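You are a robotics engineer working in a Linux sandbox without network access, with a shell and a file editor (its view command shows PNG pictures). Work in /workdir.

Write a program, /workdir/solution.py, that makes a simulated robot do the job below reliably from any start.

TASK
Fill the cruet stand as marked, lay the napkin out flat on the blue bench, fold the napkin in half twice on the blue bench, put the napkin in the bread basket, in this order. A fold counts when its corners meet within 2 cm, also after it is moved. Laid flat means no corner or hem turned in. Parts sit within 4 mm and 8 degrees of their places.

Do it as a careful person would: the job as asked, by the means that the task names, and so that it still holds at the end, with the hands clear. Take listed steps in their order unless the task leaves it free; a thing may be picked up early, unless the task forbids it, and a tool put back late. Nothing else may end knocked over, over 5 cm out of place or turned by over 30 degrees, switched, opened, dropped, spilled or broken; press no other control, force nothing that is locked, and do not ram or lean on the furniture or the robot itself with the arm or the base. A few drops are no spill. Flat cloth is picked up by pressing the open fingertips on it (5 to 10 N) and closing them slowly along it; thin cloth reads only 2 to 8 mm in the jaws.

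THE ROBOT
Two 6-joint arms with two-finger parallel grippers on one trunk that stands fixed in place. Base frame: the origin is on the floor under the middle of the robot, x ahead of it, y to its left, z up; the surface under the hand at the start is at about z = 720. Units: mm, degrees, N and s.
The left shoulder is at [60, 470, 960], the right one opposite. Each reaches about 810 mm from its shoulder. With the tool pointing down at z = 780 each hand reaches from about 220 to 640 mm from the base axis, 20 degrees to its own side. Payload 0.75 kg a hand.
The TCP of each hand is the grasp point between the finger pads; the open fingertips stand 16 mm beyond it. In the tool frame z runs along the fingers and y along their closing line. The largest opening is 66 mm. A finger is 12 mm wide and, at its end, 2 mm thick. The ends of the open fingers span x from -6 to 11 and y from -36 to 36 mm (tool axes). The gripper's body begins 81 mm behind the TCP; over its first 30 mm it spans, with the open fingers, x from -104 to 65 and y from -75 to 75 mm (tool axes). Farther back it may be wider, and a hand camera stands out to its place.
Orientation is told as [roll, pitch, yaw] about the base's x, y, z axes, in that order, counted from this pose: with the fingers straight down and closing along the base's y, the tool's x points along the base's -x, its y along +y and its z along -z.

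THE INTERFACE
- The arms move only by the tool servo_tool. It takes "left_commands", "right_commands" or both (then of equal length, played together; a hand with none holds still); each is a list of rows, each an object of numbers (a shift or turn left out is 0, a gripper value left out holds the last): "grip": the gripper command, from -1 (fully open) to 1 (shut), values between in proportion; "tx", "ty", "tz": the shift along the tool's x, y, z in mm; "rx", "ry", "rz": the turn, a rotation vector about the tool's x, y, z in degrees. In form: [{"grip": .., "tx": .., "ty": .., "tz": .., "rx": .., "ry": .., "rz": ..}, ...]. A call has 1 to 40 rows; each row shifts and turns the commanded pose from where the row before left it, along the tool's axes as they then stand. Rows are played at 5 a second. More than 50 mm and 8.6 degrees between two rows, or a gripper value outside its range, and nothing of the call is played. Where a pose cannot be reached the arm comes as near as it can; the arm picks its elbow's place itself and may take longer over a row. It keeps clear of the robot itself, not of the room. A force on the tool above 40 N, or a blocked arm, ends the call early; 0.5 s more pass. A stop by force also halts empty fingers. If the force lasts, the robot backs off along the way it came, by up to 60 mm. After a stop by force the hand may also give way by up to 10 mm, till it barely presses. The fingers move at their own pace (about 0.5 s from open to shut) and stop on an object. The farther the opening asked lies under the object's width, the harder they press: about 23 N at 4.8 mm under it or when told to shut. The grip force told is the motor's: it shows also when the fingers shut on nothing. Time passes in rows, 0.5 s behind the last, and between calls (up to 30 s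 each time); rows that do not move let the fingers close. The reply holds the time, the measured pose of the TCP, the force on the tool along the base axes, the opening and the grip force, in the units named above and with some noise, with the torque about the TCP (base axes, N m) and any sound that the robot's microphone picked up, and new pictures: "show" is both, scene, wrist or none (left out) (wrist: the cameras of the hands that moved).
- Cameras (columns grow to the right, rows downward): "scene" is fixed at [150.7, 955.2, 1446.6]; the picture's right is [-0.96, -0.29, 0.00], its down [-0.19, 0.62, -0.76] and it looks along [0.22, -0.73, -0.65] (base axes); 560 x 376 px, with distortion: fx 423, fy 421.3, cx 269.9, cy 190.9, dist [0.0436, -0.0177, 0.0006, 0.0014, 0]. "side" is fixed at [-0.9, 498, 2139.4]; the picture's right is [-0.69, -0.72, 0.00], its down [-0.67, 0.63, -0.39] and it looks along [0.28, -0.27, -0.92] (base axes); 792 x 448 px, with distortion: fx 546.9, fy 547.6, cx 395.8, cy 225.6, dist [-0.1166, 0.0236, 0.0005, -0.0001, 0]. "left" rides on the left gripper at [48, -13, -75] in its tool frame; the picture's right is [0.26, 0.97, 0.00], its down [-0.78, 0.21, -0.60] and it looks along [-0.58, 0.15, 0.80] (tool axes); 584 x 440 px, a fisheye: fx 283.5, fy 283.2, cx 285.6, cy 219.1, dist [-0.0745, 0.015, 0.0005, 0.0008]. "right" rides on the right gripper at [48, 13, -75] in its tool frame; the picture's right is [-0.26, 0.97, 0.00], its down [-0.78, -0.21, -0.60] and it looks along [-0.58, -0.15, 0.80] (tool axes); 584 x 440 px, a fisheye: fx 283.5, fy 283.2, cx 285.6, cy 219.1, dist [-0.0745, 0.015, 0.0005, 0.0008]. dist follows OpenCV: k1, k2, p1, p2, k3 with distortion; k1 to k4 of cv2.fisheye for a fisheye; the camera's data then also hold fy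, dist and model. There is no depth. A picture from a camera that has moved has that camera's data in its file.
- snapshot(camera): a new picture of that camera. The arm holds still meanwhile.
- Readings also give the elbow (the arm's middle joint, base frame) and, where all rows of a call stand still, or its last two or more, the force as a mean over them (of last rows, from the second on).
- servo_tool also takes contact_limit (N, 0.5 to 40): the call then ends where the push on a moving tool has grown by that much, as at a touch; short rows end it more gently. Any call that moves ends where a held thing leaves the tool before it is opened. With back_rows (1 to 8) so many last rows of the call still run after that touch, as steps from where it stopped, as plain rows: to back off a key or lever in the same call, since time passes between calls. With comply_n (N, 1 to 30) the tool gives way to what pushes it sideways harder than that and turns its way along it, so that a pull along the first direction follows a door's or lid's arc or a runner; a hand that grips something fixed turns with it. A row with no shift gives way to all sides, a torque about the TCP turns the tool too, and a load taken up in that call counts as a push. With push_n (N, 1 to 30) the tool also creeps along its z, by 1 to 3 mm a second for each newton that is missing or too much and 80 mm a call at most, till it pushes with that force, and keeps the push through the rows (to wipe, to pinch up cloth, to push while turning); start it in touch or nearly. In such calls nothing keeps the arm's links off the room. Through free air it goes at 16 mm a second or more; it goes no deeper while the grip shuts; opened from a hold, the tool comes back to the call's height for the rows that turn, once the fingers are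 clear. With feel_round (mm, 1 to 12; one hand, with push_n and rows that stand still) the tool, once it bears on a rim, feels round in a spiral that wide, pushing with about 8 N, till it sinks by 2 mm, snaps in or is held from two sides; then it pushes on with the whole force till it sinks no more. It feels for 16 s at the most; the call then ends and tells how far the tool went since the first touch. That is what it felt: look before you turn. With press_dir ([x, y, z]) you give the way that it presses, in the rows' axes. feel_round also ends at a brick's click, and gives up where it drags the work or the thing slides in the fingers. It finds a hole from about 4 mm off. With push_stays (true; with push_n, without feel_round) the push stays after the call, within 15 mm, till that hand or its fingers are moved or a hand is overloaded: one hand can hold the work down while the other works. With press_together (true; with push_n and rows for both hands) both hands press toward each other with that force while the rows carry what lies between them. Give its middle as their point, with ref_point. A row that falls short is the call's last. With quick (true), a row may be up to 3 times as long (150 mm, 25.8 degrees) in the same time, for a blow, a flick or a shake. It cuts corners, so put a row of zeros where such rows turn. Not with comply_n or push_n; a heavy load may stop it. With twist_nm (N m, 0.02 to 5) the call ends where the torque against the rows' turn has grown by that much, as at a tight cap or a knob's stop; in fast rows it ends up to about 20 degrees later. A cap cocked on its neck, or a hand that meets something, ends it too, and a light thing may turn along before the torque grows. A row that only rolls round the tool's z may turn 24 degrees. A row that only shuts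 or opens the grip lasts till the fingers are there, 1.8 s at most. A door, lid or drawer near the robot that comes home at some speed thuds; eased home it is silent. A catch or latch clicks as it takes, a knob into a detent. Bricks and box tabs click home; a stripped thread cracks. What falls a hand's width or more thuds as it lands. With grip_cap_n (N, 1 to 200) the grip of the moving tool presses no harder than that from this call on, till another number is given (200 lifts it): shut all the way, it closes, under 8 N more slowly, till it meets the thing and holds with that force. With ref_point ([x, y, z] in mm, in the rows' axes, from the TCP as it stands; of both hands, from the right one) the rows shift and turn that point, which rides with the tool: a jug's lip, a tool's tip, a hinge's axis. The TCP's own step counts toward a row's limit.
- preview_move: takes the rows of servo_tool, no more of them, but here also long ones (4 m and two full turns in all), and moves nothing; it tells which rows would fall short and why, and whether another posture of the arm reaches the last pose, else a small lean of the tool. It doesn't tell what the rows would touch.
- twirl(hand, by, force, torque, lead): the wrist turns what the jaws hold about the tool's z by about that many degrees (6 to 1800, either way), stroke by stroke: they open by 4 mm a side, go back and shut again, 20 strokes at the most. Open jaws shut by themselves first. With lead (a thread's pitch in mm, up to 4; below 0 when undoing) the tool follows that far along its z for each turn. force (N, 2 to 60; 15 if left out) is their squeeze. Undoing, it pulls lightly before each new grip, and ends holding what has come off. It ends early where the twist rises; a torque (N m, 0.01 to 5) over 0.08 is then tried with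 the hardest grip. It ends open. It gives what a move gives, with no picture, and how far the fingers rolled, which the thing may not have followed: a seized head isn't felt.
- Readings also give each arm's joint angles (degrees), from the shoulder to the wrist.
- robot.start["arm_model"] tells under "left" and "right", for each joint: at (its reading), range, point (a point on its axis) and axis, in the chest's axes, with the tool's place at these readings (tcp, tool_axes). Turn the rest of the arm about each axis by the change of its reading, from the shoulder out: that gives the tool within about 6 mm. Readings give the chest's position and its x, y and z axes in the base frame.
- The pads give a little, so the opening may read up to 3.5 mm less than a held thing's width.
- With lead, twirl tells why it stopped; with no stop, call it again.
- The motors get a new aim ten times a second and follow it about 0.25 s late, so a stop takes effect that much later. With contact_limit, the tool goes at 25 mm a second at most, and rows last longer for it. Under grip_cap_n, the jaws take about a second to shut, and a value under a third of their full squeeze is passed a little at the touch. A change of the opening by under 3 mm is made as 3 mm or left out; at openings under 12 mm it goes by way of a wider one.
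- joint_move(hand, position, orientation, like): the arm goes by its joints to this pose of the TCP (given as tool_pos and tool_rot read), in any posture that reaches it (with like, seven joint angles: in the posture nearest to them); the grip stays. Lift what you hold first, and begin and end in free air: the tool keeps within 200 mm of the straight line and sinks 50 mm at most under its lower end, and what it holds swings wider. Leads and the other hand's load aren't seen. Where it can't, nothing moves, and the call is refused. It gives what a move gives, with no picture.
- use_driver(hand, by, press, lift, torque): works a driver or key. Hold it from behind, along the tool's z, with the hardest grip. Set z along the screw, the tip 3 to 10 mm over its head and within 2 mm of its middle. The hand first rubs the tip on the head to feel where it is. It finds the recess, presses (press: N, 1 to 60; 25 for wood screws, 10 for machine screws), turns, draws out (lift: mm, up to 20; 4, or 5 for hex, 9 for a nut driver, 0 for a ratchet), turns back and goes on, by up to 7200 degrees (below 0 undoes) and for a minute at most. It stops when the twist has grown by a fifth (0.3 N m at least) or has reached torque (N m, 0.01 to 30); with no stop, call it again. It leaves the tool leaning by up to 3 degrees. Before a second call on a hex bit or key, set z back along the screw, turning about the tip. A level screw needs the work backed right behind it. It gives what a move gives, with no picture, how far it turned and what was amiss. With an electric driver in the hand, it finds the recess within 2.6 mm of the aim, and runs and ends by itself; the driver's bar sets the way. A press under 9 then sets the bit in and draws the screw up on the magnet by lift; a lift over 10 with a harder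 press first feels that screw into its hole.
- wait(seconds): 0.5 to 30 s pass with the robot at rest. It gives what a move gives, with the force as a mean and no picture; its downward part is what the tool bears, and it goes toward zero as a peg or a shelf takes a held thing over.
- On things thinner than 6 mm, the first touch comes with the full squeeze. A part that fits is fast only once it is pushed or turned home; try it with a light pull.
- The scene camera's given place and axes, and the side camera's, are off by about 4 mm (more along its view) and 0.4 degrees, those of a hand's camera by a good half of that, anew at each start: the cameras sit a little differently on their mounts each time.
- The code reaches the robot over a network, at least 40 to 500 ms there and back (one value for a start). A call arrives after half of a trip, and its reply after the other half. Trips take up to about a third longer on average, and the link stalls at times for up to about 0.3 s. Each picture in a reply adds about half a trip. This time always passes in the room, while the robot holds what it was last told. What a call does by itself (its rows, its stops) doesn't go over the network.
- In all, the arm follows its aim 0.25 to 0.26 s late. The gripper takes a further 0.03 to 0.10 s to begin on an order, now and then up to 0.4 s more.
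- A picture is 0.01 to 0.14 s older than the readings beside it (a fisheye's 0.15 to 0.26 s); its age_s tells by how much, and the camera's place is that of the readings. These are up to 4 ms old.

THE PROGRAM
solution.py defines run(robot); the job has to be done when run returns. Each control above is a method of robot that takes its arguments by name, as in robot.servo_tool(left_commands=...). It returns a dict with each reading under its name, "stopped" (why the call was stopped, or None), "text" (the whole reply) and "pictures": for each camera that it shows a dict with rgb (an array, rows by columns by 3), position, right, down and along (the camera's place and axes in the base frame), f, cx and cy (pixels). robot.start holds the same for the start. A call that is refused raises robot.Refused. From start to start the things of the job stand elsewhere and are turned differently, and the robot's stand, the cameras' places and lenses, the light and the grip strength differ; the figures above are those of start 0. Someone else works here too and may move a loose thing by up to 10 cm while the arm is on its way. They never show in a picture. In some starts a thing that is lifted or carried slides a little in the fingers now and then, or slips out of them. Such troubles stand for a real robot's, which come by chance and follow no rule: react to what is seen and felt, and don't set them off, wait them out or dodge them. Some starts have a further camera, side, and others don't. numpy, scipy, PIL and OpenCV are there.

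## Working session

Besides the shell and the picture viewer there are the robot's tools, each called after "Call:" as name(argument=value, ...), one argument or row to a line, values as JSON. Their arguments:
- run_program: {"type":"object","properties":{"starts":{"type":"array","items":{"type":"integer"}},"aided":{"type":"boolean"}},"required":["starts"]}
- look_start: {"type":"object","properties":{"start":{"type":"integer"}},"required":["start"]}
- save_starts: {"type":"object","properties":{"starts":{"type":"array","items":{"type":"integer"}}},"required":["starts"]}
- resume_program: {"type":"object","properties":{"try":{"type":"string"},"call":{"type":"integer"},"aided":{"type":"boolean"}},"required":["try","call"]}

Start 0 reads:
time_s: 0.0
left_tool_pos: [318.2, 315.4, 1047.1]
left_tool_rot: [0.3, 0.4, -0.1]
left_force: [-0.8, -0.1, 0.3]
left_wrist_torque: [-0.06, -0.02, 0.01]
left_grip_width: 65.9
left_grasp_force: 0.1
left_joint angles: [31.0, -10.6, 0.0, 104.3, 0.0, 86.9, 30.8]
left_elbow: [63.1, 467.9, 1266.0]
right_tool_pos: [287.9, 29.8, 966.5]
right_tool_rot: [-0.9, 0.4, 0.1]
right_force: [0.3, 0.4, -0.1]
right_wrist_torque: [0.03, -0.01, 0.03]
right_grip_width: 65.9
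right_grasp_force: 0.1
right_joint angles: [65.5, 45.2, 0.0, 37.7, 0.0, 98.1, 65.3]
right_elbow: [166.0, -237.9, 1128.8]
chest position: [0.0, -0.0, 960.1]
chest axes: [[1.0, 0.0, 0.0], [0.0, 1.0, 0.0], [0.0, 0.0, 1.0]]
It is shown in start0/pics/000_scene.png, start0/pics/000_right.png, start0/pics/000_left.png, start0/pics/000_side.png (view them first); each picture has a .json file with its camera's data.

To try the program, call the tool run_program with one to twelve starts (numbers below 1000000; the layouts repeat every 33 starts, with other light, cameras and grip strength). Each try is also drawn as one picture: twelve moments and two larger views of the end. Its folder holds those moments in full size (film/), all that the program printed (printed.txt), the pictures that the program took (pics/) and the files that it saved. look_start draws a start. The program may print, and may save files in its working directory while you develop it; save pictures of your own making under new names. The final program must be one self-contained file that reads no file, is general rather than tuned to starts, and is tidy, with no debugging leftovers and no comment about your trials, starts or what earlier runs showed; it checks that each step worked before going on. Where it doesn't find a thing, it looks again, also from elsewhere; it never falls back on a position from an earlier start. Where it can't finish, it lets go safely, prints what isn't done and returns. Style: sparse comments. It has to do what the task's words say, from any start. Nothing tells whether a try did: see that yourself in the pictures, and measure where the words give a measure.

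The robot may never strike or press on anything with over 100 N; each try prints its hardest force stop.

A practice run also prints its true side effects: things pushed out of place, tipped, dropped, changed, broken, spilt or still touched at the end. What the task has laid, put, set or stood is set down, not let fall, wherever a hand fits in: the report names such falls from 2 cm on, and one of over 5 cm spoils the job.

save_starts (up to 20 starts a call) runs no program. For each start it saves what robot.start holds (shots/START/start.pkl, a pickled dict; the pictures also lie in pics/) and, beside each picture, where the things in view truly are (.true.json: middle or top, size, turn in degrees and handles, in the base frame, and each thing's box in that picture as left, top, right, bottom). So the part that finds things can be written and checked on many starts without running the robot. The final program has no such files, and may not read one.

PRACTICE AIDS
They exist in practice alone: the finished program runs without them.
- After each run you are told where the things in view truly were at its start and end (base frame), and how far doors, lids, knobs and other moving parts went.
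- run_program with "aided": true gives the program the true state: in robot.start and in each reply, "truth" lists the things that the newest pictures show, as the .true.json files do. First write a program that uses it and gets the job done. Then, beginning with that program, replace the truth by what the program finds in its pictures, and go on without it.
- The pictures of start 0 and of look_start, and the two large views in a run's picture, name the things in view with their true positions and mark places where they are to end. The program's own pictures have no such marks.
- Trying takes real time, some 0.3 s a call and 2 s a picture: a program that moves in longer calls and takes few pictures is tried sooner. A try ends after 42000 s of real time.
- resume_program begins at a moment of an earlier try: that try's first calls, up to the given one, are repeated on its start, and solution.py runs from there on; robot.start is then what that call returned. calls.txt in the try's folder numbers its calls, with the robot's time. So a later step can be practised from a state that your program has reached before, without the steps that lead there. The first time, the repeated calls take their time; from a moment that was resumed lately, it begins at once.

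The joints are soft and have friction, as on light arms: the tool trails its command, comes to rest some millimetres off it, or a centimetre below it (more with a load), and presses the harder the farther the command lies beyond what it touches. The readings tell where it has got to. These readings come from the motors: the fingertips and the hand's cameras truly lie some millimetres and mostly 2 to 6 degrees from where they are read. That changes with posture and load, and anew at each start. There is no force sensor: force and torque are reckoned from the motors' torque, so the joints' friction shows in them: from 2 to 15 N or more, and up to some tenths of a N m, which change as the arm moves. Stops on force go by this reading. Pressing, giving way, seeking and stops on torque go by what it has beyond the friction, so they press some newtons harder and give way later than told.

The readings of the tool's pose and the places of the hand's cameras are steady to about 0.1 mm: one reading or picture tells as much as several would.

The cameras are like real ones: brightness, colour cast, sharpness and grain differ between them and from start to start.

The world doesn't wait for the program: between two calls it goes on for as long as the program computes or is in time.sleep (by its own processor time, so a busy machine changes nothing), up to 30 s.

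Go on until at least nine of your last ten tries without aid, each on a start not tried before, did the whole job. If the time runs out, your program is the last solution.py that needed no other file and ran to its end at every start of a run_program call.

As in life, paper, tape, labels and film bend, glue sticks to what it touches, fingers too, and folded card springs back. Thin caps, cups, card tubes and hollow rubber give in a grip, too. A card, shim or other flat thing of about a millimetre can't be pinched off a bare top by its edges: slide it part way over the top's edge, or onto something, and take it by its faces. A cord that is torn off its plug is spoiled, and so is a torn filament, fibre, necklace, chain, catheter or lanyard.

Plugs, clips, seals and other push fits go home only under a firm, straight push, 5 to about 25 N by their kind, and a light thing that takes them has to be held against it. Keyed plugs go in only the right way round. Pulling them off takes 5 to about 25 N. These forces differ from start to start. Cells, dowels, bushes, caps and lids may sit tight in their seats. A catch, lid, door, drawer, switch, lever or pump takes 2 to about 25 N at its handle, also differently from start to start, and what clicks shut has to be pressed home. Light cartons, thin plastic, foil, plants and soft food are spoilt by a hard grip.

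```bash
cd /workdir; ls -laR . | head -50; cat start0/pics/*.json | head -200; nproc; free -g; python3 -c "import numpy, scipy, cv2, PIL; print(numpy.__version__, scipy.__version__, cv2.__version__, PIL.__version__)"
```

```text
.:
total 16
drwxr-xr-x  4 agent agent 4096 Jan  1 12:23 .
drwxr-xr-x 22 root  root  4096 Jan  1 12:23 ..
drwxr-xr-x  2 agent agent 4096 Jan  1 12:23 pics
drwxr-xr-x  3 agent agent 4096 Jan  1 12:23 start0

./pics:
total 8
drwxr-xr-x 2 agent agent 4096 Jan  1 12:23 .
drwxr-xr-x 4 agent agent 4096 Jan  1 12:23 ..

./start0:
total 12
drwxr-xr-x 3 agent agent 4096 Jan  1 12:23 .
drwxr-xr-x 4 agent agent 4096 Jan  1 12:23 ..
drwxr-xr-x 2 agent agent 4096 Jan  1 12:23 pics

./start0/pics:
total 1600
drwxr-xr-x 2 agent agent   4096 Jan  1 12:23 .
drwxr-xr-x 3 agent agent   4096 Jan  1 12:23 ..
-rw-r--r-- 1 agent agent    270 Jan  1  1970 000_left.json
-rw-r--r-- 1 agent agent 325343 Jan  1  1970 000_left.png
-rw-r--r-- 1 agent agent    272 Jan  1  1970 000_right.json
-rw-r--r-- 1 agent agent 351758 Jan  1  1970 000_right.png
-rw-r--r-- 1 agent agent    274 Jan  1  1970 000_scene.json
-rw-r--r-- 1 agent agent 344786 Jan  1  1970 000_scene.png
-rw-r--r-- 1 agent agent    274 Jan  1  1970 000_side.json
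-rw-r--r-- 1 agent agent 583283 Jan  1  1970 000_side.png
{"position": [271.2, 302.3, 1122.3], "right": [-0.2537, 0.9673, 0.009], "down": [0.7815, 0.1995, 0.5912], "along": [0.5699, 0.1571, -0.8065], "f": 283.5, "cx": 285.6, "cy": 219.1, "fy": 283.2, "dist": [-0.0745, 0.015, 0.0005, 0.0008], "model": "fisheye", "age_s": 0.214}{"position": [241.5, 43.5, 1041.5], "right": [0.2548, 0.9669, -0.0155], "down": [0.7807, -0.1962, 0.5933], "along": [0.5706, -0.1633, -0.8048], "f": 283.5, "cx": 285.6, "cy": 219.1, "fy": 283.2, "dist": [-0.0745, 0.015, 0.0005, 0.0008], "model": "fisheye", "age_s": 0.175}{"position": [150.7, 955.2, 1446.6], "right": [-0.9578, -0.2876, 0.0], "down": [-0.1863, 0.6206, -0.7617], "along": [0.219, -0.7295, -0.6479], "f": 423.0, "cx": 269.9, "cy": 190.9, "fy": 421.3, "dist": [0.0436, -0.0177, 0.0006, 0.0014, 0], "model": "radial", "age_s": 0.075}{"position": [-0.9, 498.0, 2139.4], "right": [-0.6895, -0.7243, 0.0], "down": [-0.6661, 0.634, -0.3929], "along": [0.2846, -0.2709, -0.9196], "f": 546.9, "cx": 395.8, "cy": 225.6, "fy": 547.6, "dist": [-0.1166, 0.0236, 0.0005, -0.0001, 0], "model": "radial", "age_s": 0.057}2
               total        used        free      shared  buff/cache   available
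Mem:               3           0           3           0           0           3
Swap:              0           0           0
2.3.5 1.16.1 4.12.0 12.3.0
```

View /workdir/start0/pics/000_scene.png

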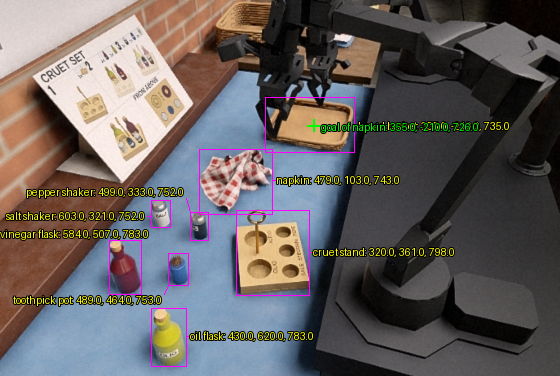

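View /workdir/start0/pics/000_side.png

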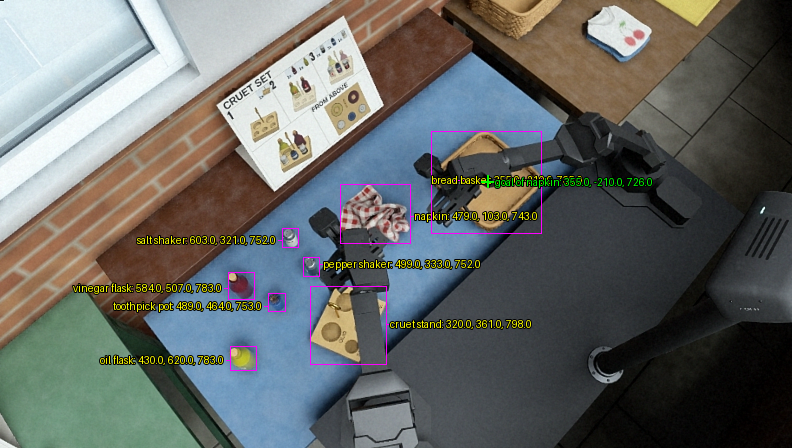

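View /workdir/start0/pics/000_left.png

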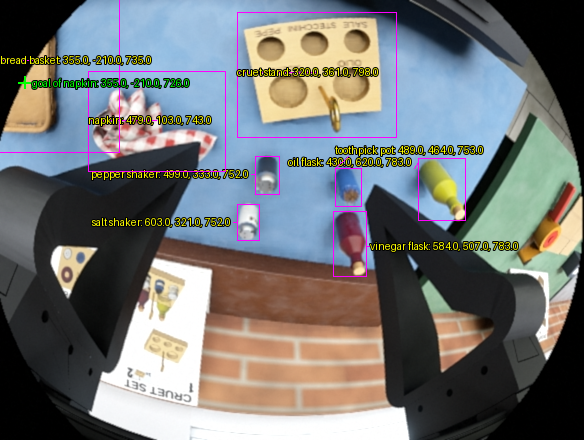

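View /workdir/start0/pics/000_right.png

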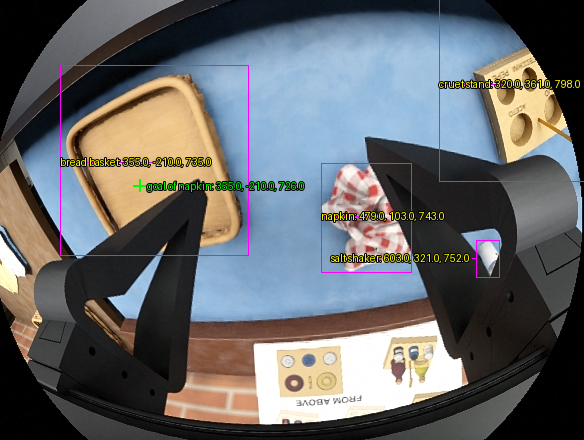

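Call:
save_starts(
  starts=[0,1,2,3,4,5,6,7,8,9,10,11,12,13,14,15,16,17,18,19],
)

```text
shots/0: start.pkl, pics/000_scene.true.json, pics/000_right.true.json, pics/000_left.true.json, pics/000_side.true.json
shots/1: start.pkl, pics/000_scene.true.json, pics/000_right.true.json, pics/000_left.true.json, pics/000_side.true.json
shots/2: start.pkl, pics/000_scene.true.json, pics/000_right.true.json, pics/000_left.true.json, pics/000_side.true.json
shots/3: start.pkl, pics/000_scene.true.json, pics/000_right.true.json, pics/000_left.true.json, pics/000_side.true.json
shots/4: start.pkl, pics/000_scene.true.json, pics/000_right.true.json, pics/000_left.true.json, pics/000_side.true.json
shots/5: start.pkl, pics/000_scene.true.json, pics/000_right.true.json, pics/000_left.true.json, pics/000_side.true.json
shots/6: start.pkl, pics/000_scene.true.json, pics/000_right.true.json, pics/000_left.true.json, pics/000_side.true.json
shots/7: start.pkl, pics/000_scene.true.json, pics/000_right.true.json, pics/000_left.true.json, pics/000_side.true.json
shots/8: start.pkl, pics/000_scene.true.json, pics/000_right.true.json, pics/000_left.true.json, pics/000_side.true.json
shots/9: start.pkl, pics/000_scene.true.json, pics/000_right.true.json, pics/000_left.true.json, pics/000_side.true.json
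shots/10: start.pkl, pics/000_scene.true.json, pics/000_right.true.json, pics/000_left.true.json, pics/000_side.true.json
shots/11: start.pkl, pics/000_scene.true.json, pics/000_right.true.json, pics/000_left.true.json, pics/000_side.true.json
shots/12: start.pkl, pics/000_scene.true.json, pics/000_right.true.json, pics/000_left.true.json, pics/000_side.true.json
shots/13: start.pkl, pics/000_scene.true.json, pics/000_right.true.json, pics/000_left.true.json, pics/000_side.true.json
shots/14: start.pkl, pics/000_scene.true.json, pics/000_right.true.json, pics/000_left.true.json, pics/000_side.true.json
shots/15: start.pkl, pics/000_scene.true.json, pics/000_right.true.json, pics/000_left.true.json, pics/000_side.true.json
shots/16: start.pkl, pics/000_scene.true.json, pics/000_right.true.json, pics/000_left.true.json, pics/000_side.true.json
shots/17: start.pkl, pics/000_scene.true.json, pics/000_right.true.json, pics/000_left.true.json, pics/000_side.true.json
shots/18: start.pkl, pics/000_scene.true.json, pics/000_right.true.json, pics/000_left.true.json, pics/000_side.true.json
shots/19: start.pkl, pics/000_scene.true.json, pics/000_right.true.json, pics/000_left.true.json, pics/000_side.true.json
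```

Call:
save_starts(
  starts=[20,21,22,23,24,25,26,27,28,29,30,31,32,33,34,35,36,37,38,39],
)

```text
shots/20: start.pkl, pics/000_scene.true.json, pics/000_right.true.json, pics/000_left.true.json, pics/000_side.true.json
shots/21: start.pkl, pics/000_scene.true.json, pics/000_right.true.json, pics/000_left.true.json, pics/000_side.true.json
shots/22: start.pkl, pics/000_scene.true.json, pics/000_right.true.json, pics/000_left.true.json, pics/000_side.true.json
shots/23: start.pkl, pics/000_scene.true.json, pics/000_right.true.json, pics/000_left.true.json, pics/000_side.true.json
shots/24: start.pkl, pics/000_scene.true.json, pics/000_right.true.json, pics/000_left.true.json, pics/000_side.true.json
shots/25: start.pkl, pics/000_scene.true.json, pics/000_right.true.json, pics/000_left.true.json, pics/000_side.true.json
shots/26: start.pkl, pics/000_scene.true.json, pics/000_right.true.json, pics/000_left.true.json, pics/000_side.true.json
shots/27: start.pkl, pics/000_scene.true.json, pics/000_right.true.json, pics/000_left.true.json, pics/000_side.true.json
shots/28: start.pkl, pics/000_scene.true.json, pics/000_right.true.json, pics/000_left.true.json, pics/000_side.true.json
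shots/29: start.pkl, pics/000_scene.true.json, pics/000_right.true.json, pics/000_left.true.json, pics/000_side.true.json
shots/30: start.pkl, pics/000_scene.true.json, pics/000_right.true.json, pics/000_left.true.json, pics/000_side.true.json
shots/31: start.pkl, pics/000_scene.true.json, pics/000_right.true.json, pics/000_left.true.json, pics/000_side.true.json
shots/32: start.pkl, pics/000_scene.true.json, pics/000_right.true.json, pics/000_left.true.json, pics/000_side.true.json
shots/33: start.pkl, pics/000_scene.true.json, pics/000_right.true.json, pics/000_left.true.json, pics/000_side.true.json
shots/34: start.pkl, pics/000_scene.true.json, pics/000_right.true.json, pics/000_left.true.json, pics/000_side.true.json
shots/35: start.pkl, pics/000_scene.true.json, pics/000_right.true.json, pics/000_left.true.json, pics/000_side.true.json
shots/36: start.pkl, pics/000_scene.true.json, pics/000_right.true.json, pics/000_left.true.json, pics/000_side.true.json
shots/37: start.pkl, pics/000_scene.true.json, pics/000_right.true.json, pics/000_left.true.json, pics/000_side.true.json
shots/38: start.pkl, pics/000_scene.true.json, pics/000_right.true.json, pics/000_left.true.json, pics/000_side.true.json
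shots/39: start.pkl, pics/000_scene.true.json, pics/000_right.true.json, pics/000_left.true.json, pics/000_side.true.json
```

```bash
cd /workdir; ls -R shots/0; cat shots/0/pics/000_scene.true.json; echo; python3 -c "
import pickle
s=pickle.load(open('shots/0/start.pkl','rb'))
for k,v in s.items():
    if k=='pictures':
        for c,p in v.items(): print(c,{a:(b if a!='rgb' else b.shape) for a,b in p.items()})
    else: print(k,repr(v))
"
```

```text
shots/0:
pics
start.pkl

shots/0/pics:
000_left.json
000_left.png
000_left.true.json
000_right.json
000_right.png
000_right.true.json
000_scene.json
000_scene.png
000_scene.true.json
000_side.json
000_side.png
000_side.true.json
{"time_s": 0.0, "things": [{"name": "cruet stand", "centre": [320.0, 361.0, 798.0], "size": [170.0, 140.0, 156.0], "yaw": -67.0, "tilt": 0, "foot_top_z": [720.0, 876.0], "box": [236, 210, 309, 295]}, {"name": "oil flask", "centre": [430.0, 620.0, 783.0], "size": [50.0, 50.0, 126.0], "yaw": -153.0, "tilt": 0, "foot_top_z": [720.0, 846.0], "box": [151, 308, 186, 366]}, {"name": "vinegar flask", "centre": [584.0, 507.0, 783.0], "size": [50.0, 50.0, 126.0], "yaw": 114.0, "tilt": 0, "foot_top_z": [720.0, 846.0], "box": [109, 240, 141, 294]}, {"name": "salt shaker", "centre": [603.0, 321.0, 752.0], "size": [34.0, 34.0, 64.0], "yaw": -137.0, "tilt": 0, "foot_top_z": [720.0, 784.0], "box": [151, 200, 170, 227]}, {"name": "pepper shaker", "centre": [499.0, 333.0, 752.0], "size": [34.0, 34.0, 64.0], "yaw": 139.0, "tilt": 0, "foot_top_z": [720.0, 784.0], "box": [190, 212, 208, 240]}, {"name": "toothpick pot", "centre": [489.0, 464.0, 753.0], "size": [34.0, 34.0, 67.0], "yaw": 77.0, "tilt": 0, "foot_top_z": [720.0, 787.0], "box": [168, 253, 188, 285]}, {"name": "napkin", "centre": [479.0, 103.0, 743.0], "corners":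 [[580.0, 41.0, 724.0], [587.0, 137.0, 721.0], [467.0, 248.0, 722.0], [402.0, 60.0, 725.0]], "top_z": 789.0, "own_corners": [[418.0, 142.0, 724.0], [473.0, 30.0, 730.0], [584.0, 75.0, 725.0], [467.0, 248.0, 722.0]], "lies_open": 0.25, "box": [199, 149, 272, 214]}, {"name": "blue bench", "top": [440.0, 110.0, 720.0], "size": [1280.0, 530.0], "yaw": -90.0}, {"name": "bread basket", "top": [355.0, -210.0, 726.0], "size": [224.0, 224.0], "yaw": -90.0}, {"name": "bread basket", "centre": [355.0, -210.0, 735.0], "size": [250.0, 250.0, 30.0], "yaw": -90.0, "tilt": 0, "foot_top_z": [720.0, 750.0], "box": [265, 97, 354, 152]}]}
stopped None
text 'time_s: 0.0\nleft_tool_pos: [318.2, 315.4, 1047.1]\nleft_tool_rot: [0.3, 0.4, -0.1]\nleft_force: [-0.8, -0.1, 0.3]\nleft_wrist_torque: [-0.06, -0.02, 0.01]\nleft_grip_width: 65.9\nleft_grasp_force: 0.1\nleft_joint angles: [31.0, -10.6, 0.0, 104.3, 0.0, 86.9, 30.8]\nleft_elbow: [63.1, 467.9, 1266.0]\nright_tool_pos: [287.9, 29.8, 966.5]\nright_tool_rot: [-0.9, 0.4, 0.1]\nright_force: [0.3, 0.4, -0.1]\nright_wrist_torque: [0.03, -0.01, 0.03]\nright_grip_width: 65.9\nright_grasp_force: 0.1\nright_joint angles: [65.5, 45.2, 0.0, 37.7, 0.0, 98.1, 65.3]\nright_elbow: [166.0, -237.9, 1128.8]\nchest position: [0.0, -0.0, 960.1]\nchest axes: [[1.0, 0.0, 0.0], [0.0, 1.0, 0.0], [0.0, 0.0, 1.0]]'
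time_s 0.0
left_tool_pos [318.2, 315.4, 1047.1]
left_tool_rot [0.3, 0.4, -0.1]
left_force [-0.8, -0.1, 0.3]
left_wrist_torque [-0.06, -0.02, 0.01]
left_grip_width 65.9
left_grasp_force 0.1
left_joint angles [31.0, -10.6, 0.0, 104.3, 0.0, 86.9, 30.8]
left_elbow [63.1, 467.9, 1266.0]
right_tool_pos [287.9, 29.8, 966.5]
right_tool_rot [-0.9, 0.4, 0.1]
right_force [0.3, 0.4, -0.1]
right_wrist_torque [0.03, -0.01, 0.03]
right_grip_width 65.9
right_grasp_force 0.1
right_joint angles [65.5, 45.2, 0.0, 37.7, 0.0, 98.1, 65.3]
right_elbow [166.0, -237.9, 1128.8]
chest position [0.0, -0.0, 960.1]
chest axes [[1.0, 0.0, 0.0], [0.0, 1.0, 0.0], [0.0, 0.0, 1.0]]
scene {'position': array([ 150.7,  955.2, 1446.6]), 'right': array([-0.9578, -0.2876,  0.    ]), 'down': array([-0.1863,  0.6206, -0.7617]), 'along': array([ 0.219 , -0.7295, -0.6479]), 'f': 423.0, 'cx': 269.9, 'cy': 190.9, 'fy': 421.3, 'dist': array([ 0.0436, -0.0177,  0.0006,  0.0014,  0.    ]), 'model': 'radial', 'age_s': 0.075, 'rgb': (376, 560, 3)}
right {'position': array([ 241.5,   43.5, 1041.5]), 'right': array([ 0.2548,  0.9669, -0.0155]), 'down': array([ 0.7807, -0.1962,  0.5933]), 'along': array([ 0.5706, -0.1633, -0.8048]), 'f': 283.5, 'cx': 285.6, 'cy': 219.1, 'fy': 283.2, 'dist': array([-0.0745,  0.015 ,  0.0005,  0.0008]), 'model': 'fisheye', 'age_s': 0.175, 'rgb': (440, 584, 3)}
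left {'position': array([ 271.2,  302.3, 1122.3]), 'right': array([-0.2537,  0.9673,  0.009 ]), 'down': array([0.7815, 0.1995, 0.5912]), 'along': array([ 0.5699,  0.1571, -0.8065]), 'f': 283.5, 'cx': 285.6, 'cy': 219.1, 'fy': 283.2, 'dist': array([-0.0745,  0.015 ,  0.0005,  0.0008]), 'model': 'fisheye', 'age_s': 0.214, 'rgb': (440, 584, 3)}
side {'position': array([-9.0000e-01,  4.9800e+02,  2.1394e+03]), 'right': array([-0.6895, -0.7243,  0.    ]), 'down': array([-0.6661,  0.634 , -0.3929]), 'along': array([ 0.2846, -0.2709, -0.9196]), 'f': 546.9, 'cx': 395.8, 'cy': 225.6, 'fy': 547.6, 'dist': array([-1.166e-01,  2.360e-02,  5.000e-04, -1.000e-04,  0.000e+00]), 'model': 'radial', 'age_s': 0.057, 'rgb': (448, 792, 3)}
arm_model {'left': {'at': [30.95, -10.58, 0.0, 104.26, 0.0, 86.88, 30.84], 'range': [[-175.0, 175.0], [-104.0, 70.0], [0.0, 0.0], [2.0, 178.0], [-175.0, 175.0], [-105.0, 126.0], [-175.0, 175.0]], 'point': [[60.0, 470.0, -48.0], [60.0, 470.0, 0.0], [60.0, 470.0, 0.0], [62.9, 468.2, 305.8], [234.1, 365.6, 293.0], [319.7, 314.3, 286.6], [318.8, 314.8, 181.9]], 'axis': [[0.0, 0.0, -1.0], [0.5143, 0.8576, 0.0], [0.0, 0.0, 0.0], [0.5143, 0.8576, 0.0], [-0.8558, 0.5133, 0.0641], [0.5143, 0.8576, 0.0001], [0.0083, -0.0051, 1.0]], 'slides': [False, False, False, False, False, False, False], 'tcp': [318.1, 315.3, 86.9], 'tool_axes': [[-1.0, 0.0011, 0.0075], [0.0012, 1.0, 0.0051], [-0.0075, 0.0051, -1.0]]}, 'right': {'at': [65.49, 45.23, 0.0, 37.71, 0.02, 98.07, 65.34], 'range': [[-175.0, 175.0], [-104.0, 70.0], [0.0, 0.0], [2.0, 178.0], [-175.0, 175.0], [-105.0, 126.0], [-175.0, 175.0]], 'point': [[60.0, -470.0, -48.1], [60.0, -470.0, 0.0], [60.0, -470.0, 0.0], [165.8, -238.1, 169.0], [248.1, -57.5, 193.6], [289.3, 32.8, 205.9], [288.5, 31.2, 101.2]], 'axis': [[0.0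, 0.0, 1.0], [-0.9099, 0.4149, 0.0], [0.0, 0.0, 0.0], [-0.9099, 0.4149, 0.0], [0.4118, 0.903, 0.123], [-0.9099, 0.4149, 0.0003], [-0.0075, -0.0158, -0.9998]], 'slides': [False, False, False, False, False, False, False], 'tcp': [287.9, 29.7, 6.2], 'tool_axes': [[-1.0, -0.0017, 0.0068], [-0.0019, 0.9999, -0.0158], [-0.0067, -0.0158, -0.9999]]}}
```

```bash
cd /workdir; mkdir -p dev; cat > dev/common.py <<'E'
import pickle, json, numpy as np, cv2, os, glob
def load(s):
    return pickle.load(open(f'/workdir/shots/{s}/start.pkl','rb'))
def truth(s):
    d={}
    for c in ['scene','side','left','right']:
        f=f'/workdir/shots/{s}/pics/000_{c}.true.json'
        if os.path.exists(f):
            for t in json.load(open(f))['things']:
                k=t['name']+('_top' if 'top' in t else '')
                d.setdefault(k,t)
    return d
def sheet(ims,cols,name,scale=1):
    h=max(i.shape[0] for i in ims); w=max(i.shape[1] for i in ims)
    rows=(len(ims)+cols-1)//cols
    S=np.zeros((rows*h,cols*w,3),np.uint8)
    for k,i in enumerate(ims):
        S[(k//cols)*h:(k//cols)*h+i.shape[0],(k%cols)*w:(k%cols)*w+i.shape[1]]=i
    if scale!=1: S=cv2.resize(S,None,fx=scale,fy=scale,interpolation=cv2.INTER_AREA if scale<1 else cv2.INTER_CUBIC)
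    cv2.imwrite(name,S[:,:,::-1])
E
cat > dev/a1.py <<'E'
from common import *
for s in range(40):
    st=load(s); t=truth(s)
    print(s, list(st['pictures']), st['pictures']['scene']['position'], st['left_tool_pos'], st['right_tool_pos'])
    print('   ', ' | '.join(f"{k[:5]} {[int(x) for x in v.get('centre',v.get('top'))]} {v.get('yaw','')}" for k,v in t.items()))
    print('   ', [ (k[:5],v.get('size')) for k,v in t.items() if v.get('size')!=truth(0).get(k,{}).get('size')], t['napkin']['lies_open'], t['napkin']['top_z'])
E
cd dev; python3 a1.py
```

```text
0 ['scene', 'right', 'left', 'side'] [ 150.7  955.2 1446.6] [318.2, 315.4, 1047.1] [287.9, 29.8, 966.5]
    cruet [320, 361, 798] -67.0 | oil f [430, 620, 783] -153.0 | vineg [584, 507, 783] 114.0 | salt  [603, 321, 752] -137.0 | peppe [499, 333, 752] 139.0 | tooth [489, 464, 753] 77.0 | napki [479, 103, 743]  | blue  [440, 110, 720] -90.0 | bread [355, -210, 726] -90.0 | bread [355, -210, 735] -90.0
    [] 0.25 789.0
1 ['scene', 'right', 'left', 'side'] [ 589.8 -730.  1497.1] [441.5, 345.5, 988.9] [282.2, -67.1, 1027.3]
    cruet [268, 304, 798] -81.0 | oil f [443, 280, 783] -5.0 | vineg [529, 405, 783] 166.0 | salt  [552, 35, 752] 97.0 | peppe [424, 163, 752] -55.0 | tooth [415, 430, 753] -29.0 | napki [404, -35, 739]  | blue  [440, -40, 720] -90.0 | bread [355, -360, 726] -90.0 | bread [355, -360, 735] -90.0
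    [] 0.2 778.0
2 ['scene', 'right', 'left', 'side'] [  48.8  903.7 1429.2] [297.5, 386.0, 1068.5] [290.1, 6.6, 1046.7]
    cruet [279, 424, 798] -88.0 | oil f [493, 441, 783] 48.0 | vineg [571, 541, 783] -44.0 | salt  [413, 607, 752] -17.0 | peppe [629, 200, 752] -75.0 | tooth [655, 442, 753] -65.0 | napki [372, 159, 741]  | blue  [440, 110, 720] -90.0 | bread [355, -210, 726] -90.0 | bread [355, -210, 735] -90.0
    [] 0.19 789.0
3 ['scene', 'right', 'left', 'side'] [ 278.7 -448.7 1641.3] [362.1, 432.8, 973.6] [287.0, 30.0, 935.6]
    cruet [340, 410, 798] -90.0 | oil f [554, 319, 783] 97.0 | vineg [636, 497, 783] 106.0 | salt  [333, 539, 752] 123.0 | peppe [520, 398, 752] -166.0 | tooth [446, 280, 753] 131.0 | napki [428, 91, 740]  | blue  [490, 110, 720] -90.0 | bread [405, -210, 726] -90.0 | bread [405, -210, 735] -90.0
    [] 0.24 793.0
4 ['scene', 'right', 'left', 'side'] [ 810.   704.7 1485.9] [372.6, 317.1, 1052.2] [288.8, -22.7, 1013.2]
    cruet [238, 367, 798] -85.0 | oil f [366, 541, 783] 110.0 | vineg [378, 361, 783] -29.0 | salt  [564, 302, 752] 33.0 | peppe [471, 243, 752] -29.0 | tooth [292, 541, 753] 101.0 | napki [311, 103, 739]  | blue  [390, 60, 720] -90.0 | bread [305, -260, 726] -90.0 | bread [305, -260, 735] -90.0
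    [] 0.19 779.0
5 ['scene', 'right', 'left', 'side'] [  61.9  892.4 1595.6] [314.4, 727.5, 984.5] [338.4, -103.3, 1010.9]
    cruet [336, 167, 798] -84.0 | oil f [653, 196, 783] -176.0 | vineg [507, 387, 783] 73.0 | salt  [462, 142, 752] -18.0 | peppe [564, 266, 752] 106.0 | tooth [641, 96, 753] -138.0 | napki [446, -140, 739]  | blue  [490, -90, 720] -90.0 | bread [405, -410, 726] -90.0 | red t [469, 984, 749] 10.0 | bread [405, -410, 735] -90.0
    [('red t', [307.0, 125.0, 58.0])] 0.18 781.0
6 ['scene', 'right', 'left', 'side'] [-316.7  895.7 2264.8] [382.9, 440.5, 1063.0] [288.2, 17.5, 937.6]
    cruet [321, 403, 798] 102.0 | oil f [464, 512, 783] 124.0 | vineg [542, 375, 783] 168.0 | salt  [612, 514, 752] 166.0 | peppe [466, 321, 752] -73.0 | tooth [386, 589, 753] -12.0 | napki [385, 96, 739]  | blue  [440, 160, 720] -90.0 | bread [355, -160, 726] -90.0 | bread [355, -160, 735] -90.0
    [] 0.27 783.0
7 ['scene', 'right', 'left', 'side'] [ 142.4 -790.5 1413.1] [366.7, 258.3, 964.2] [335.7, -112.8, 1048.5]
    cruet [279, 280, 798] -78.0 | oil f [461, 335, 783] 7.0 | vineg [563, 305, 783] -68.0 | salt  [650, 92, 752] -96.0 | peppe [431, 243, 752] 104.0 | tooth [571, 111, 753] -142.0 | napki [363, -3, 740]  | blue  [440, -40, 720] -90.0 | bread [355, -360, 726] -90.0 | bread [355, -360, 735] -90.0
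    [] 0.23 780.0
8 ['scene', 'right', 'left', 'side'] [ 867.1 -893.  2187.3] [352.7, 457.6, 966.8] [352.7, 15.1, 965.1]
    cruet [321, 403, 798] -84.0 | oil f [387, 566, 783] 9.0 | vineg [448, 458, 783] -168.0 | salt  [500, 372, 752] 114.0 | peppe [546, 271, 752] 164.0 | tooth [487, 537, 753] 34.0 | napki [419, 93, 740]  | blue  [490, 110, 720] -90.0 | bread [405, -210, 726] -90.0 | bread [405, -210, 735] -90.0
    [] 0.2 784.0
9 ['scene', 'right', 'left', 'side'] [-208.1 1080.2 2156. ] [383.9, 320.2, 1005.2] [289.7, -17.4, 1061.7]
    cruet [246, 331, 798] -105.0 | oil f [419, 473, 783] -111.0 | vineg [531, 250, 783] 98.0 | salt  [341, 179, 752] -87.0 | peppe [459, 201, 752] 26.0 | tooth [438, 311, 753] 91.0 | napki [337, -23, 739]  | blue  [390, 10, 720] -90.0 | bread [305, -310, 726] -90.0
    [] 0.24 783.0
10 ['scene', 'right', 'left', 'side'] [ 215.8  950.2 1341.9] [351.8, 458.6, 962.7] [287.2, 30.5, 935.5]
    cruet [307, 409, 798] -68.0 | oil f [453, 324, 783] -81.0 | vineg [499, 441, 783] -100.0 | salt  [389, 551, 752] -159.0 | peppe [645, 436, 752] 19.0 | tooth [522, 370, 753] 11.0 | napki [316, 155, 739]  | blue  [440, 160, 720] -90.0 | bread [355, -160, 726] -90.0 | bread [355, -160, 735] -90.0
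    [] 0.24 784.0
11 ['scene', 'right', 'left', 'side'] [-140.7 -452.8 1523.5] [373.1, 440.7, 968.5] [353.1, -20.3, 978.5]
    cruet [263, 393, 798] -91.0 | oil f [389, 411, 783] 142.0 | vineg [496, 272, 783] 36.0 | salt  [637, 253, 752] 88.0 | peppe [538, 450, 752] 63.0 | tooth [360, 226, 753] -112.0 | napki [397, 38, 740]  | blue  [440, 60, 720] -90.0 | bread [355, -260, 726] -90.0 | bread [355, -260, 735] -90.0
    [] 0.19 784.0
12 ['scene', 'right', 'left', 'side'] [ 153.2 1192.5 1547.1] [324.8, 302.1, 1056.6] [354.1, -7.7, 978.3]
    cruet [308, 309, 798] -75.0 | oil f [249, 477, 783] 97.0 | vineg [602, 421, 783] -34.0 | salt  [604, 222, 752] -107.0 | peppe [479, 263, 752] 72.0 | tooth [319, 517, 753] -2.0 | napki [434, 63, 739]  | blue  [440, 60, 720] -90.0 | bread [355, -260, 726] -90.0 | bread [355, -260, 735] -90.0
    [] 0.25 785.0
13 ['scene', 'right', 'left', 'side'] [ 827.7  348.3 1674.1] [420.4, 411.4, 991.2] [349.9, -48.9, 971.5]
    cruet [234, 306, 798] -98.0 | oil f [539, 452, 783] 42.0 | vineg [414, 375, 783] 113.0 | salt  [412, 523, 752] -50.0 | peppe [565, 165, 752] -130.0 | tooth [445, 262, 753] 147.0 | napki [377, 78, 740]  | blue  [390, 60, 720] -90.0 | bread [305, -260, 726] -90.0 | bread [305, -260, 735] -90.0 | leafl [764, 90, 903] -90.0
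    [('leafl', [420.0, 193.0, 265.0])] 0.16 782.0
14 ['scene', 'right', 'left', 'side'] [ -74.9  970.2 1764.6] [306.9, 372.6, 1025.4] [354.1, -14.8, 991.8]
    cruet [334, 421, 798] -93.0 | oil f [416, 555, 783] -82.0 | vineg [515, 450, 783] 69.0 | salt  [597, 511, 752] 148.0 | peppe [446, 322, 752] 109.0 | tooth [557, 364, 753] 107.0 | napki [479, 94, 743]  | bread [405, -210, 726] -90.0 | bread [405, -210, 735] -90.0
    [] 0.24 791.0
15 ['scene', 'right', 'left', 'side'] [ 202.   859.4 1393.9] [314.3, 337.1, 1049.3] [288.7, -19.5, 1001.6]
    cruet [408, 429, 798] -83.0 | oil f [728, 411, 783] -150.0 | vineg [680, 314, 783] 59.0 | salt  [608, 435, 752] 113.0 | peppe [551, 345, 752] 177.0 | tooth [595, 227, 753] -38.0 | napki [471, 75, 741]  | blue  [490, 110, 720] -90.0 | bread [405, -210, 726] -90.0 | bread [405, -210, 735] -90.0
    [] 0.2 792.0
16 ['scene', 'right', 'left', 'side'] [ 658.9 -607.3 1523.4] [407.9, 321.3, 986.8] [289.2, -17.6, 1001.9]
    cruet [264, 351, 798] -110.0 | oil f [492, 315, 783] 57.0 | vineg [550, 220, 783] -1.0 | salt  [497, 452, 752] 175.0 | peppe [315, 209, 752] -6.0 | tooth [401, 461, 753] 143.0 | napki [379, -39, 740]  | blue  [390, 10, 720] -90.0 | bread [305, -310, 726] -90.0 | bread [305, -310, 735] -90.0
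    [] 0.2 780.0
17 ['scene', 'right', 'left', 'side'] [ 281.5  663.5 1502.1] [365.3, 204.4, 1045.7] [338.2, -103.0, 997.4]
    cruet [279, 288, 798] -88.0 | oil f [612, 304, 783] -64.0 | vineg [606, 193, 783] 100.0 | salt  [554, 53, 752] 47.0 | peppe [416, 221, 752] -60.0 | tooth [427, 343, 753] -135.0 | napki [313, -20, 739]  | blue  [440, -40, 720] -90.0 | bread [355, -360, 726] -90.0 | bread [355, -360, 735] -90.0
    [] 0.21 777.0
18 ['scene', 'right', 'left', 'side'] [ -856.9 -1399.1  2115.6] [363.6, 207.1, 990.2] [330.0, -129.2, 1036.3]
    cruet [265, 287, 798] -87.0 | oil f [522, 335, 783] 62.0 | vineg [493, 237, 783] -177.0 | salt  [444, 170, 752] -171.0 | peppe [513, 140, 752] -89.0 | tooth [390, 169, 753] -101.0 | napki [339, -8, 741]  | blue  [440, -40, 720] -90.0 | bread [355, -360, 726] -90.0 | bread [355, -360, 735] -90.0
    [] 0.22 793.0
19 ['scene', 'right', 'left', 'side'] [-451.9  892.4 2138.6] [343.6, 312.0, 970.6] [353.6, 11.7, 965.3]
    cruet [349, 347, 798] -80.0 | oil f [497, 317, 783] 88.0 | vineg [393, 496, 783] -89.0 | salt  [644, 333, 752] 19.0 | peppe [484, 395, 752] 97.0 | tooth [613, 201, 753] -147.0 | napki [455, 41, 738]  | blue  [440, 60, 720] -90.0 | bread [355, -260, 726] -90.0 | bread [355, -260, 735] -90.0
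    [] 0.22 776.0
20 ['scene', 'right', 'left', 'side'] [ 278.3  829.9 1470. ] [355.8, 348.2, 1033.4] [352.2, -33.4, 992.8]
    cruet [289, 350, 798] 98.0 | oil f [360, 490, 783] -86.0 | vineg [530, 246, 783] -123.0 | salt  [694, 393, 752] -141.0 | peppe [583, 477, 752] 135.0 | tooth [526, 394, 753] -72.0 | napki [440, 74, 741]  | bread [355, -260, 726] -90.0 | bread [355, -260, 735] -90.0
    [] 0.23 791.0
21 ['scene', 'right', 'left', 'side'] [ 143.3  954.2 1487.8] [389.2, 418.4, 1039.2] [289.0, 3.6, 936.4]
    cruet [289, 441, 798] -108.0 | oil f [505, 657, 783] -168.0 | vineg [484, 366, 783] 94.0 | salt  [361, 605, 752] 120.0 | peppe [633, 440, 752] 163.0 | tooth [479, 454, 753] -8.0 | napki [388, 86, 742]  | blue  [440, 160, 720] -90.0 | bread [355, -160, 726] -90.0 | bread [355, -160, 735] -90.0
    [] 0.21 800.0
22 ['scene', 'right', 'left', 'side'] [ 283.   931.  1344.1] [373.8, 376.2, 974.9] [289.7, -15.5, 998.6]
    cruet [325, 454, 798] -77.0 | oil f [640, 503, 783] -10.0 | vineg [465, 436, 783] 59.0 | salt  [573, 415, 752] -125.0 | peppe [656, 270, 752] -42.0 | tooth [508, 271, 753] -76.0 | napki [447, 136, 743]  | blue  [490, 110, 720] -90.0 | bread [405, -210, 726] -90.0 | bread [405, -210, 735] -90.0
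    [] 0.24 797.0
23 ['scene', 'right', 'left', 'side'] [  82.8  930.6 1715.4] [360.7, 212.3, 978.7] [345.8, -73.6, 979.7]
    cruet [240, 260, 798] -90.0 | oil f [394, 182, 783] -85.0 | vineg [578, 88, 783] -154.0 | salt  [311, 137, 752] -176.0 | peppe [453, 267, 752] -155.0 | tooth [228, 380, 753] 179.0 | napki [264, -36, 740]  | blue  [390, -40, 720] -90.0 | bread [305, -360, 726] -90.0 | bread [305, -360, 735] -90.0 | leafl [773, -56, 903] -90.0
    [('leafl', [420.0, 193.0, 265.0])] 0.16 776.0
24 ['scene', 'right', 'left', 'side'] [-107.  1145.1 1643.8] [305.6, 392.1, 1020.1] [288.1, 26.5, 957.9]
    cruet [310, 429, 798] -79.0 | oil f [583, 368, 783] -14.0 | vineg [528, 151, 783] 104.0 | salt  [390, 596, 752] -174.0 | peppe [608, 289, 752] -12.0 | tooth [489, 459, 753] 44.0 | napki [383, 70, 743]  | blue  [390, 110, 720] -90.0 | bread [305, -210, 726] -90.0 | bread [305, -210, 735] -90.0
    [] 0.21 790.0
25 ['scene', 'right', 'left', 'side'] [ 738.4 -345.8 1669.4] [390.5, 305.5, 1065.6] [341.7, -92.6, 1026.3]
    cruet [235, 291, 798] -98.0 | oil f [522, 340, 783] -96.0 | vineg [394, 320, 783] 91.0 | salt  [391, 450, 752] -144.0 | peppe [560, 130, 752] 76.0 | tooth [538, 219, 753] -83.0 | napki [336, -31, 740]  | blue  [390, 10, 720] -90.0 | bread [305, -310, 726] -90.0 | bread [305, -310, 735] -90.0
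    [] 0.22 784.0
26 ['scene', 'right', 'left', 'side'] [  72.4 1014.  1750.3] [345.4, 327.9, 1053.5] [284.8, -51.2, 939.0]
    cruet [336, 287, 798] 91.0 | oil f [285, 424, 783] -178.0 | vineg [524, 256, 783] 10.0 | salt  [509, 503, 752] 25.0 | peppe [659, 297, 752] -39.0 | tooth [651, 229, 753] 94.0 | napki [431, 22, 741]  | blue  [440, 60, 720] -90.0 | bread [355, -260, 726] -90.0 | bread [355, -260, 735] -90.0
    [] 0.19 782.0
27 ['scene', 'right', 'left', 'side'] [-556.8 -898.9 2023.4] [427.3, 390.8, 1002.4] [347.3, -70.2, 998.8]
    cruet [307, 286, 798] -78.0 | oil f [570, 380, 783] -72.0 | vineg [462, 343, 783] -129.0 | salt  [309, 455, 752] -59.0 | peppe [531, 202, 752] -9.0 | tooth [460, 206, 753] -160.0 | napki [415, 15, 739]  | blue  [390, 10, 720] -90.0 | bread [305, -310, 726] -90.0 | bread [305, -310, 735] -90.0
    [] 0.27 781.0
28 ['scene', 'right', 'left', 'side'] [-381.2 1303.4 1875.2] [464.3, 354.6, 1028.6] [288.9, -12.1, 936.9]
    cruet [354, 301, 798] -97.0 | oil f [558, 267, 783] -153.0 | vineg [645, 178, 783] 109.0 | salt  [535, 351, 752] 8.0 | peppe [256, 459, 752] 34.0 | tooth [394, 464, 753] 126.0 | napki [430, 45, 741]  | blue  [440, 60, 720] -90.0 | bread [355, -260, 726] -90.0 | bread [355, -260, 735] -90.0
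    [] 0.22 784.0
29 ['scene', 'right', 'left', 'side'] [-217.2 -721.9 2293.3] [344.2, 367.5, 1033.2] [352.7, -21.1, 966.0]
    cruet [267, 384, 798] -93.0 | oil f [421, 533, 783] 125.0 | vineg [604, 217, 783] 20.0 | salt  [550, 130, 752] -80.0 | peppe [425, 381, 752] -65.0 | tooth [430, 449, 753] -168.0 | napki [358, 32, 741]  | blue  [440, 60, 720] -90.0 | bread [355, -260, 726] -90.0 | bread [355, -260, 735] -90.0
    [] 0.17 780.0
30 ['scene', 'right', 'left', 'side'] [  -8.3 1374.6 1884.4] [413.8, 350.5, 1001.6] [350.8, -46.1, 995.8]
    cruet [278, 294, 798] -84.0 | oil f [530, 418, 783] -174.0 | vineg [557, 160, 783] -7.0 | salt  [400, 246, 752] 136.0 | peppe [498, 351, 752] 69.0 | tooth [221, 472, 753] 13.0 | napki [405, 46, 738]  | blue  [440, 60, 720] -90.0 | bread [355, -260, 726] -90.0 | bread [355, -260, 735] -90.0
    [] 0.27 789.0
31 ['scene', 'right', 'left', 'side'] [-300.4 1469.8 1722.8] [327.3, 378.3, 996.7] [352.4, -31.0, 975.9]
    cruet [310, 374, 798] -89.0 | oil f [409, 557, 783] 15.0 | vineg [569, 307, 783] 162.0 | salt  [537, 422, 752] -39.0 | peppe [459, 442, 752] 22.0 | tooth [347, 222, 753] 168.0 | napki [341, 54, 742]  | blue  [440, 60, 720] -90.0 | bread [355, -260, 726] -90.0 | bread [355, -260, 735] -90.0
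    [] 0.19 782.0
32 ['scene', 'right', 'left', 'side'] [ 714.7 -690.1 1486.9] [353.3, 224.4, 975.4] [342.3, -89.2, 992.0]
    cruet [288, 313, 798] -63.0 | oil f [637, 173, 783] 20.0 | vineg [493, 337, 783] -116.0 | salt  [572, 371, 752] 46.0 | peppe [564, 129, 752] -49.0 | tooth [437, 190, 753] 98.0 | napki [385, -78, 738]  | blue  [440, -40, 720] -90.0 | bread [355, -360, 726] -90.0 | bread [355, -360, 735] -90.0
    [] 0.17 781.0
33 ['scene', 'right', 'left', 'side'] [  95.2 -672.2 1903.2] [384.5, 410.0, 978.9] [289.5, -1.4, 936.9]
    cruet [321, 360, 798] -67.0 | oil f [431, 619, 783] -153.0 | vineg [584, 506, 783] 114.0 | salt  [604, 321, 752] -137.0 | peppe [499, 333, 752] 139.0 | tooth [489, 463, 753] 77.0 | napki [479, 103, 743]  | blue  [440, 110, 720] -90.0 | bread [355, -210, 726] -90.0 | bread [355, -210, 735] -90.0
    [] 0.25 789.0
34 ['scene', 'right', 'left', 'side'] [  62.8 -786.2 1377.3] [370.6, 194.1, 1037.3] [286.0, -43.6, 937.5]
    cruet [269, 304, 798] -81.0 | oil f [443, 280, 783] -5.0 | vineg [529, 405, 783] 166.0 | salt  [552, 35, 752] 97.0 | peppe [425, 163, 752] -55.0 | tooth [415, 430, 753] -29.0 | napki [404, -35, 739]  | blue  [440, -40, 720] -90.0 | bread [355, -360, 726] -90.0 | bread [355, -360, 735] -90.0
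    [] 0.2 778.0
35 ['scene', 'right', 'left', 'side'] [-162.7 1453.9 1897.1] [324.8, 421.6, 1017.0] [288.9, 9.5, 936.9]
    cruet [279, 424, 798] -88.0 | oil f [492, 441, 783] 48.0 | vineg [570, 541, 783] -44.0 | salt  [412, 608, 752] -17.0 | peppe [629, 200, 752] -75.0 | tooth [655, 443, 753] -65.0 | napki [372, 159, 741]  | blue  [440, 110, 720] -90.0 | bread [355, -210, 726] -90.0 | bread [355, -210, 735] -90.0
    [] 0.19 789.0
36 ['scene', 'right', 'left', 'side'] [ 322.2 -650.5 1436.9] [350.5, 445.6, 971.4] [288.0, 21.4, 973.6]
    cruet [340, 410, 798] -90.0 | oil f [554, 319, 783] 97.0 | vineg [636, 497, 783] 106.0 | salt  [333, 539, 752] 123.0 | peppe [519, 398, 752] -166.0 | tooth [446, 280, 753] 131.0 | napki [428, 91, 740]  | blue  [490, 110, 720] -90.0 | bread [405, -210, 726] -90.0 | bread [405, -210, 735] -90.0
    [] 0.24 793.0
37 ['scene', 'right', 'left', 'side'] [  36.5 1031.5 1794.9] [306.5, 377.5, 1056.4] [289.3, -4.7, 936.8]
    cruet [237, 367, 798] -85.0 | oil f [366, 542, 783] 110.0 | vineg [378, 361, 783] -29.0 | salt  [564, 302, 752] 33.0 | peppe [470, 243, 752] -29.0 | tooth [292, 541, 753] 101.0 | napki [311, 103, 739]  | blue  [390, 60, 720] -90.0 | bread [305, -260, 726] -90.0 | bread [305, -260, 735] -90.0
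    [] 0.19 779.0
38 ['scene', 'right', 'left', 'side'] [ 206.9 -750.7 1537.4] [358.0, 216.2, 970.6] [340.5, -95.8, 979.0]
    cruet [336, 167, 798] -84.0 | oil f [653, 196, 783] -176.0 | vineg [507, 387, 783] 73.0 | salt  [462, 141, 752] -18.0 | peppe [565, 266, 752] 106.0 | tooth [641, 96, 753] -138.0 | napki [445, -140, 739]  | blue  [490, -90, 720] -90.0 | bread [405, -410, 726] -90.0 | bread [405, -410, 735] -90.0
    [] 0.18 781.0
39 ['scene', 'right', 'left', 'side'] [  14.7 -817.7 2229.9] [369.1, 444.6, 977.3] [284.5, 51.6, 936.7]
    cruet [321, 403, 798] 102.0 | oil f [464, 512, 783] 124.0 | vineg [542, 375, 783] 168.0 | salt  [612, 514, 752] 166.0 | peppe [466, 321, 752] -73.0 | tooth [386, 589, 753] -12.0 | napki [385, 96, 739]  | blue  [440, 160, 720] -90.0 | bread [355, -160, 726] -90.0 | bread [355, -160, 735] -90.0
    [] 0.27 783.0
```

```bash
cd /workdir/dev; cat > a2.py <<'E'
from common import *
for c in ['scene','left','side','right']:
    sheet([load(s)['pictures'][c]['rgb'] for s in range(1,13)],3 if c!='side' else 3,f'/workdir/dev/s_{c}.png')
for s in range(12):
    p=load(s)['pictures']
    print(s,{c:(p[c]['rgb'].shape,p[c]['f'],np.round(p[c]['position'])) for c in p})
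E
python3 a2.py
```

```text
0 {'scene': ((376, 560, 3), 423.0, array([ 151.,  955., 1447.])), 'right': ((440, 584, 3), 283.5, array([ 242.,   44., 1042.])), 'left': ((440, 584, 3), 283.5, array([ 271.,  302., 1122.])), 'side': ((448, 792, 3), 546.9, array([-1.000e+00,  4.980e+02,  2.139e+03]))}
1 {'scene': ((376, 560, 3), 390.3, array([ 590., -730., 1497.])), 'right': ((440, 584, 3), 283.5, array([ 235.,  -53., 1103.])), 'left': ((440, 584, 3), 283.5, array([ 394.,  333., 1065.])), 'side': ((448, 792, 3), 371.0, array([ 214., -226., 1825.]))}
2 {'scene': ((376, 560, 3), 447.1, array([  49.,  904., 1429.])), 'right': ((440, 584, 3), 283.5, array([ 243.,   21., 1122.])), 'left': ((440, 584, 3), 283.5, array([ 250.,  374., 1144.])), 'side': ((448, 792, 3), 453.7, array([ 190.,  220., 1856.]))}
3 {'scene': ((376, 560, 3), 331.9, array([ 279., -449., 1641.])), 'right': ((440, 584, 3), 283.5, array([ 241.,   43., 1011.])), 'left': ((440, 584, 3), 283.5, array([ 315.,  420., 1049.])), 'side': ((448, 792, 3), 397.2, array([ 128.,  191., 1796.]))}
4 {'scene': ((376, 560, 3), 441.8, array([ 810.,  705., 1486.])), 'right': ((440, 584, 3), 283.5, array([ 242.,  -10., 1088.])), 'left': ((440, 584, 3), 283.5, array([ 326.,  304., 1128.])), 'side': ((448, 792, 3), 419.3, array([  -5.,  -29., 1807.]))}
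5 {'scene': ((376, 560, 3), 374.1, array([  62.,  892., 1596.])), 'right': ((440, 584, 3), 283.5, array([ 292.,  -90., 1086.])), 'left': ((440, 584, 3), 283.5, array([ 269.,  717., 1061.])), 'side': ((448, 792, 3), 546.9, array([ 129., -276., 2284.]))}
6 {'scene': ((376, 560, 3), 511.8, array([-317.,  896., 2265.])), 'right': ((440, 584, 3), 283.5, array([ 240.,   32., 1013.])), 'left': ((440, 584, 3), 283.5, array([ 336.,  428., 1139.])), 'side': ((448, 792, 3), 382.1, array([ 200.,  -15., 1810.]))}
7 {'scene': ((376, 560, 3), 381.8, array([ 142., -790., 1413.])), 'right': ((440, 584, 3), 283.5, array([ 288., -100., 1124.])), 'left': ((440, 584, 3), 283.5, array([ 319.,  245., 1039.])), 'side': ((448, 792, 3), 416.8, array([ 316.,   -5., 1832.]))}
8 {'scene': ((376, 560, 3), 511.8, array([ 867., -893., 2187.])), 'right': ((440, 584, 3), 283.5, array([ 306.,   30., 1041.])), 'left': ((440, 584, 3), 283.5, array([ 306.,  446., 1042.])), 'side': ((448, 792, 3), 396.8, array([ 326., -196., 1795.]))}
9 {'scene': ((376, 560, 3), 511.8, array([-208., 1080., 2156.])), 'right': ((440, 584, 3), 283.5, array([ 243.,   -3., 1137.])), 'left': ((440, 584, 3), 283.5, array([ 337.,  308., 1080.])), 'side': ((448, 792, 3), 399.7, array([  20.,  108., 1814.]))}
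10 {'scene': ((376, 560, 3), 462.6, array([ 216.,  950., 1342.])), 'right': ((440, 584, 3), 283.5, array([ 239.,   44., 1011.])), 'left': ((440, 584, 3), 283.5, array([ 304.,  446., 1038.])), 'side': ((448, 792, 3), 377.7, array([ 299.,  -35., 1807.]))}
11 {'scene': ((376, 560, 3), 395.9, array([-141., -453., 1524.])), 'right': ((440, 584, 3), 283.5, array([ 305.,   -7., 1054.])), 'left': ((440, 584, 3), 283.5, array([ 326.,  428., 1044.])), 'side': ((448, 792, 3), 355.7, array([ 101.,  252., 1791.]))}
```

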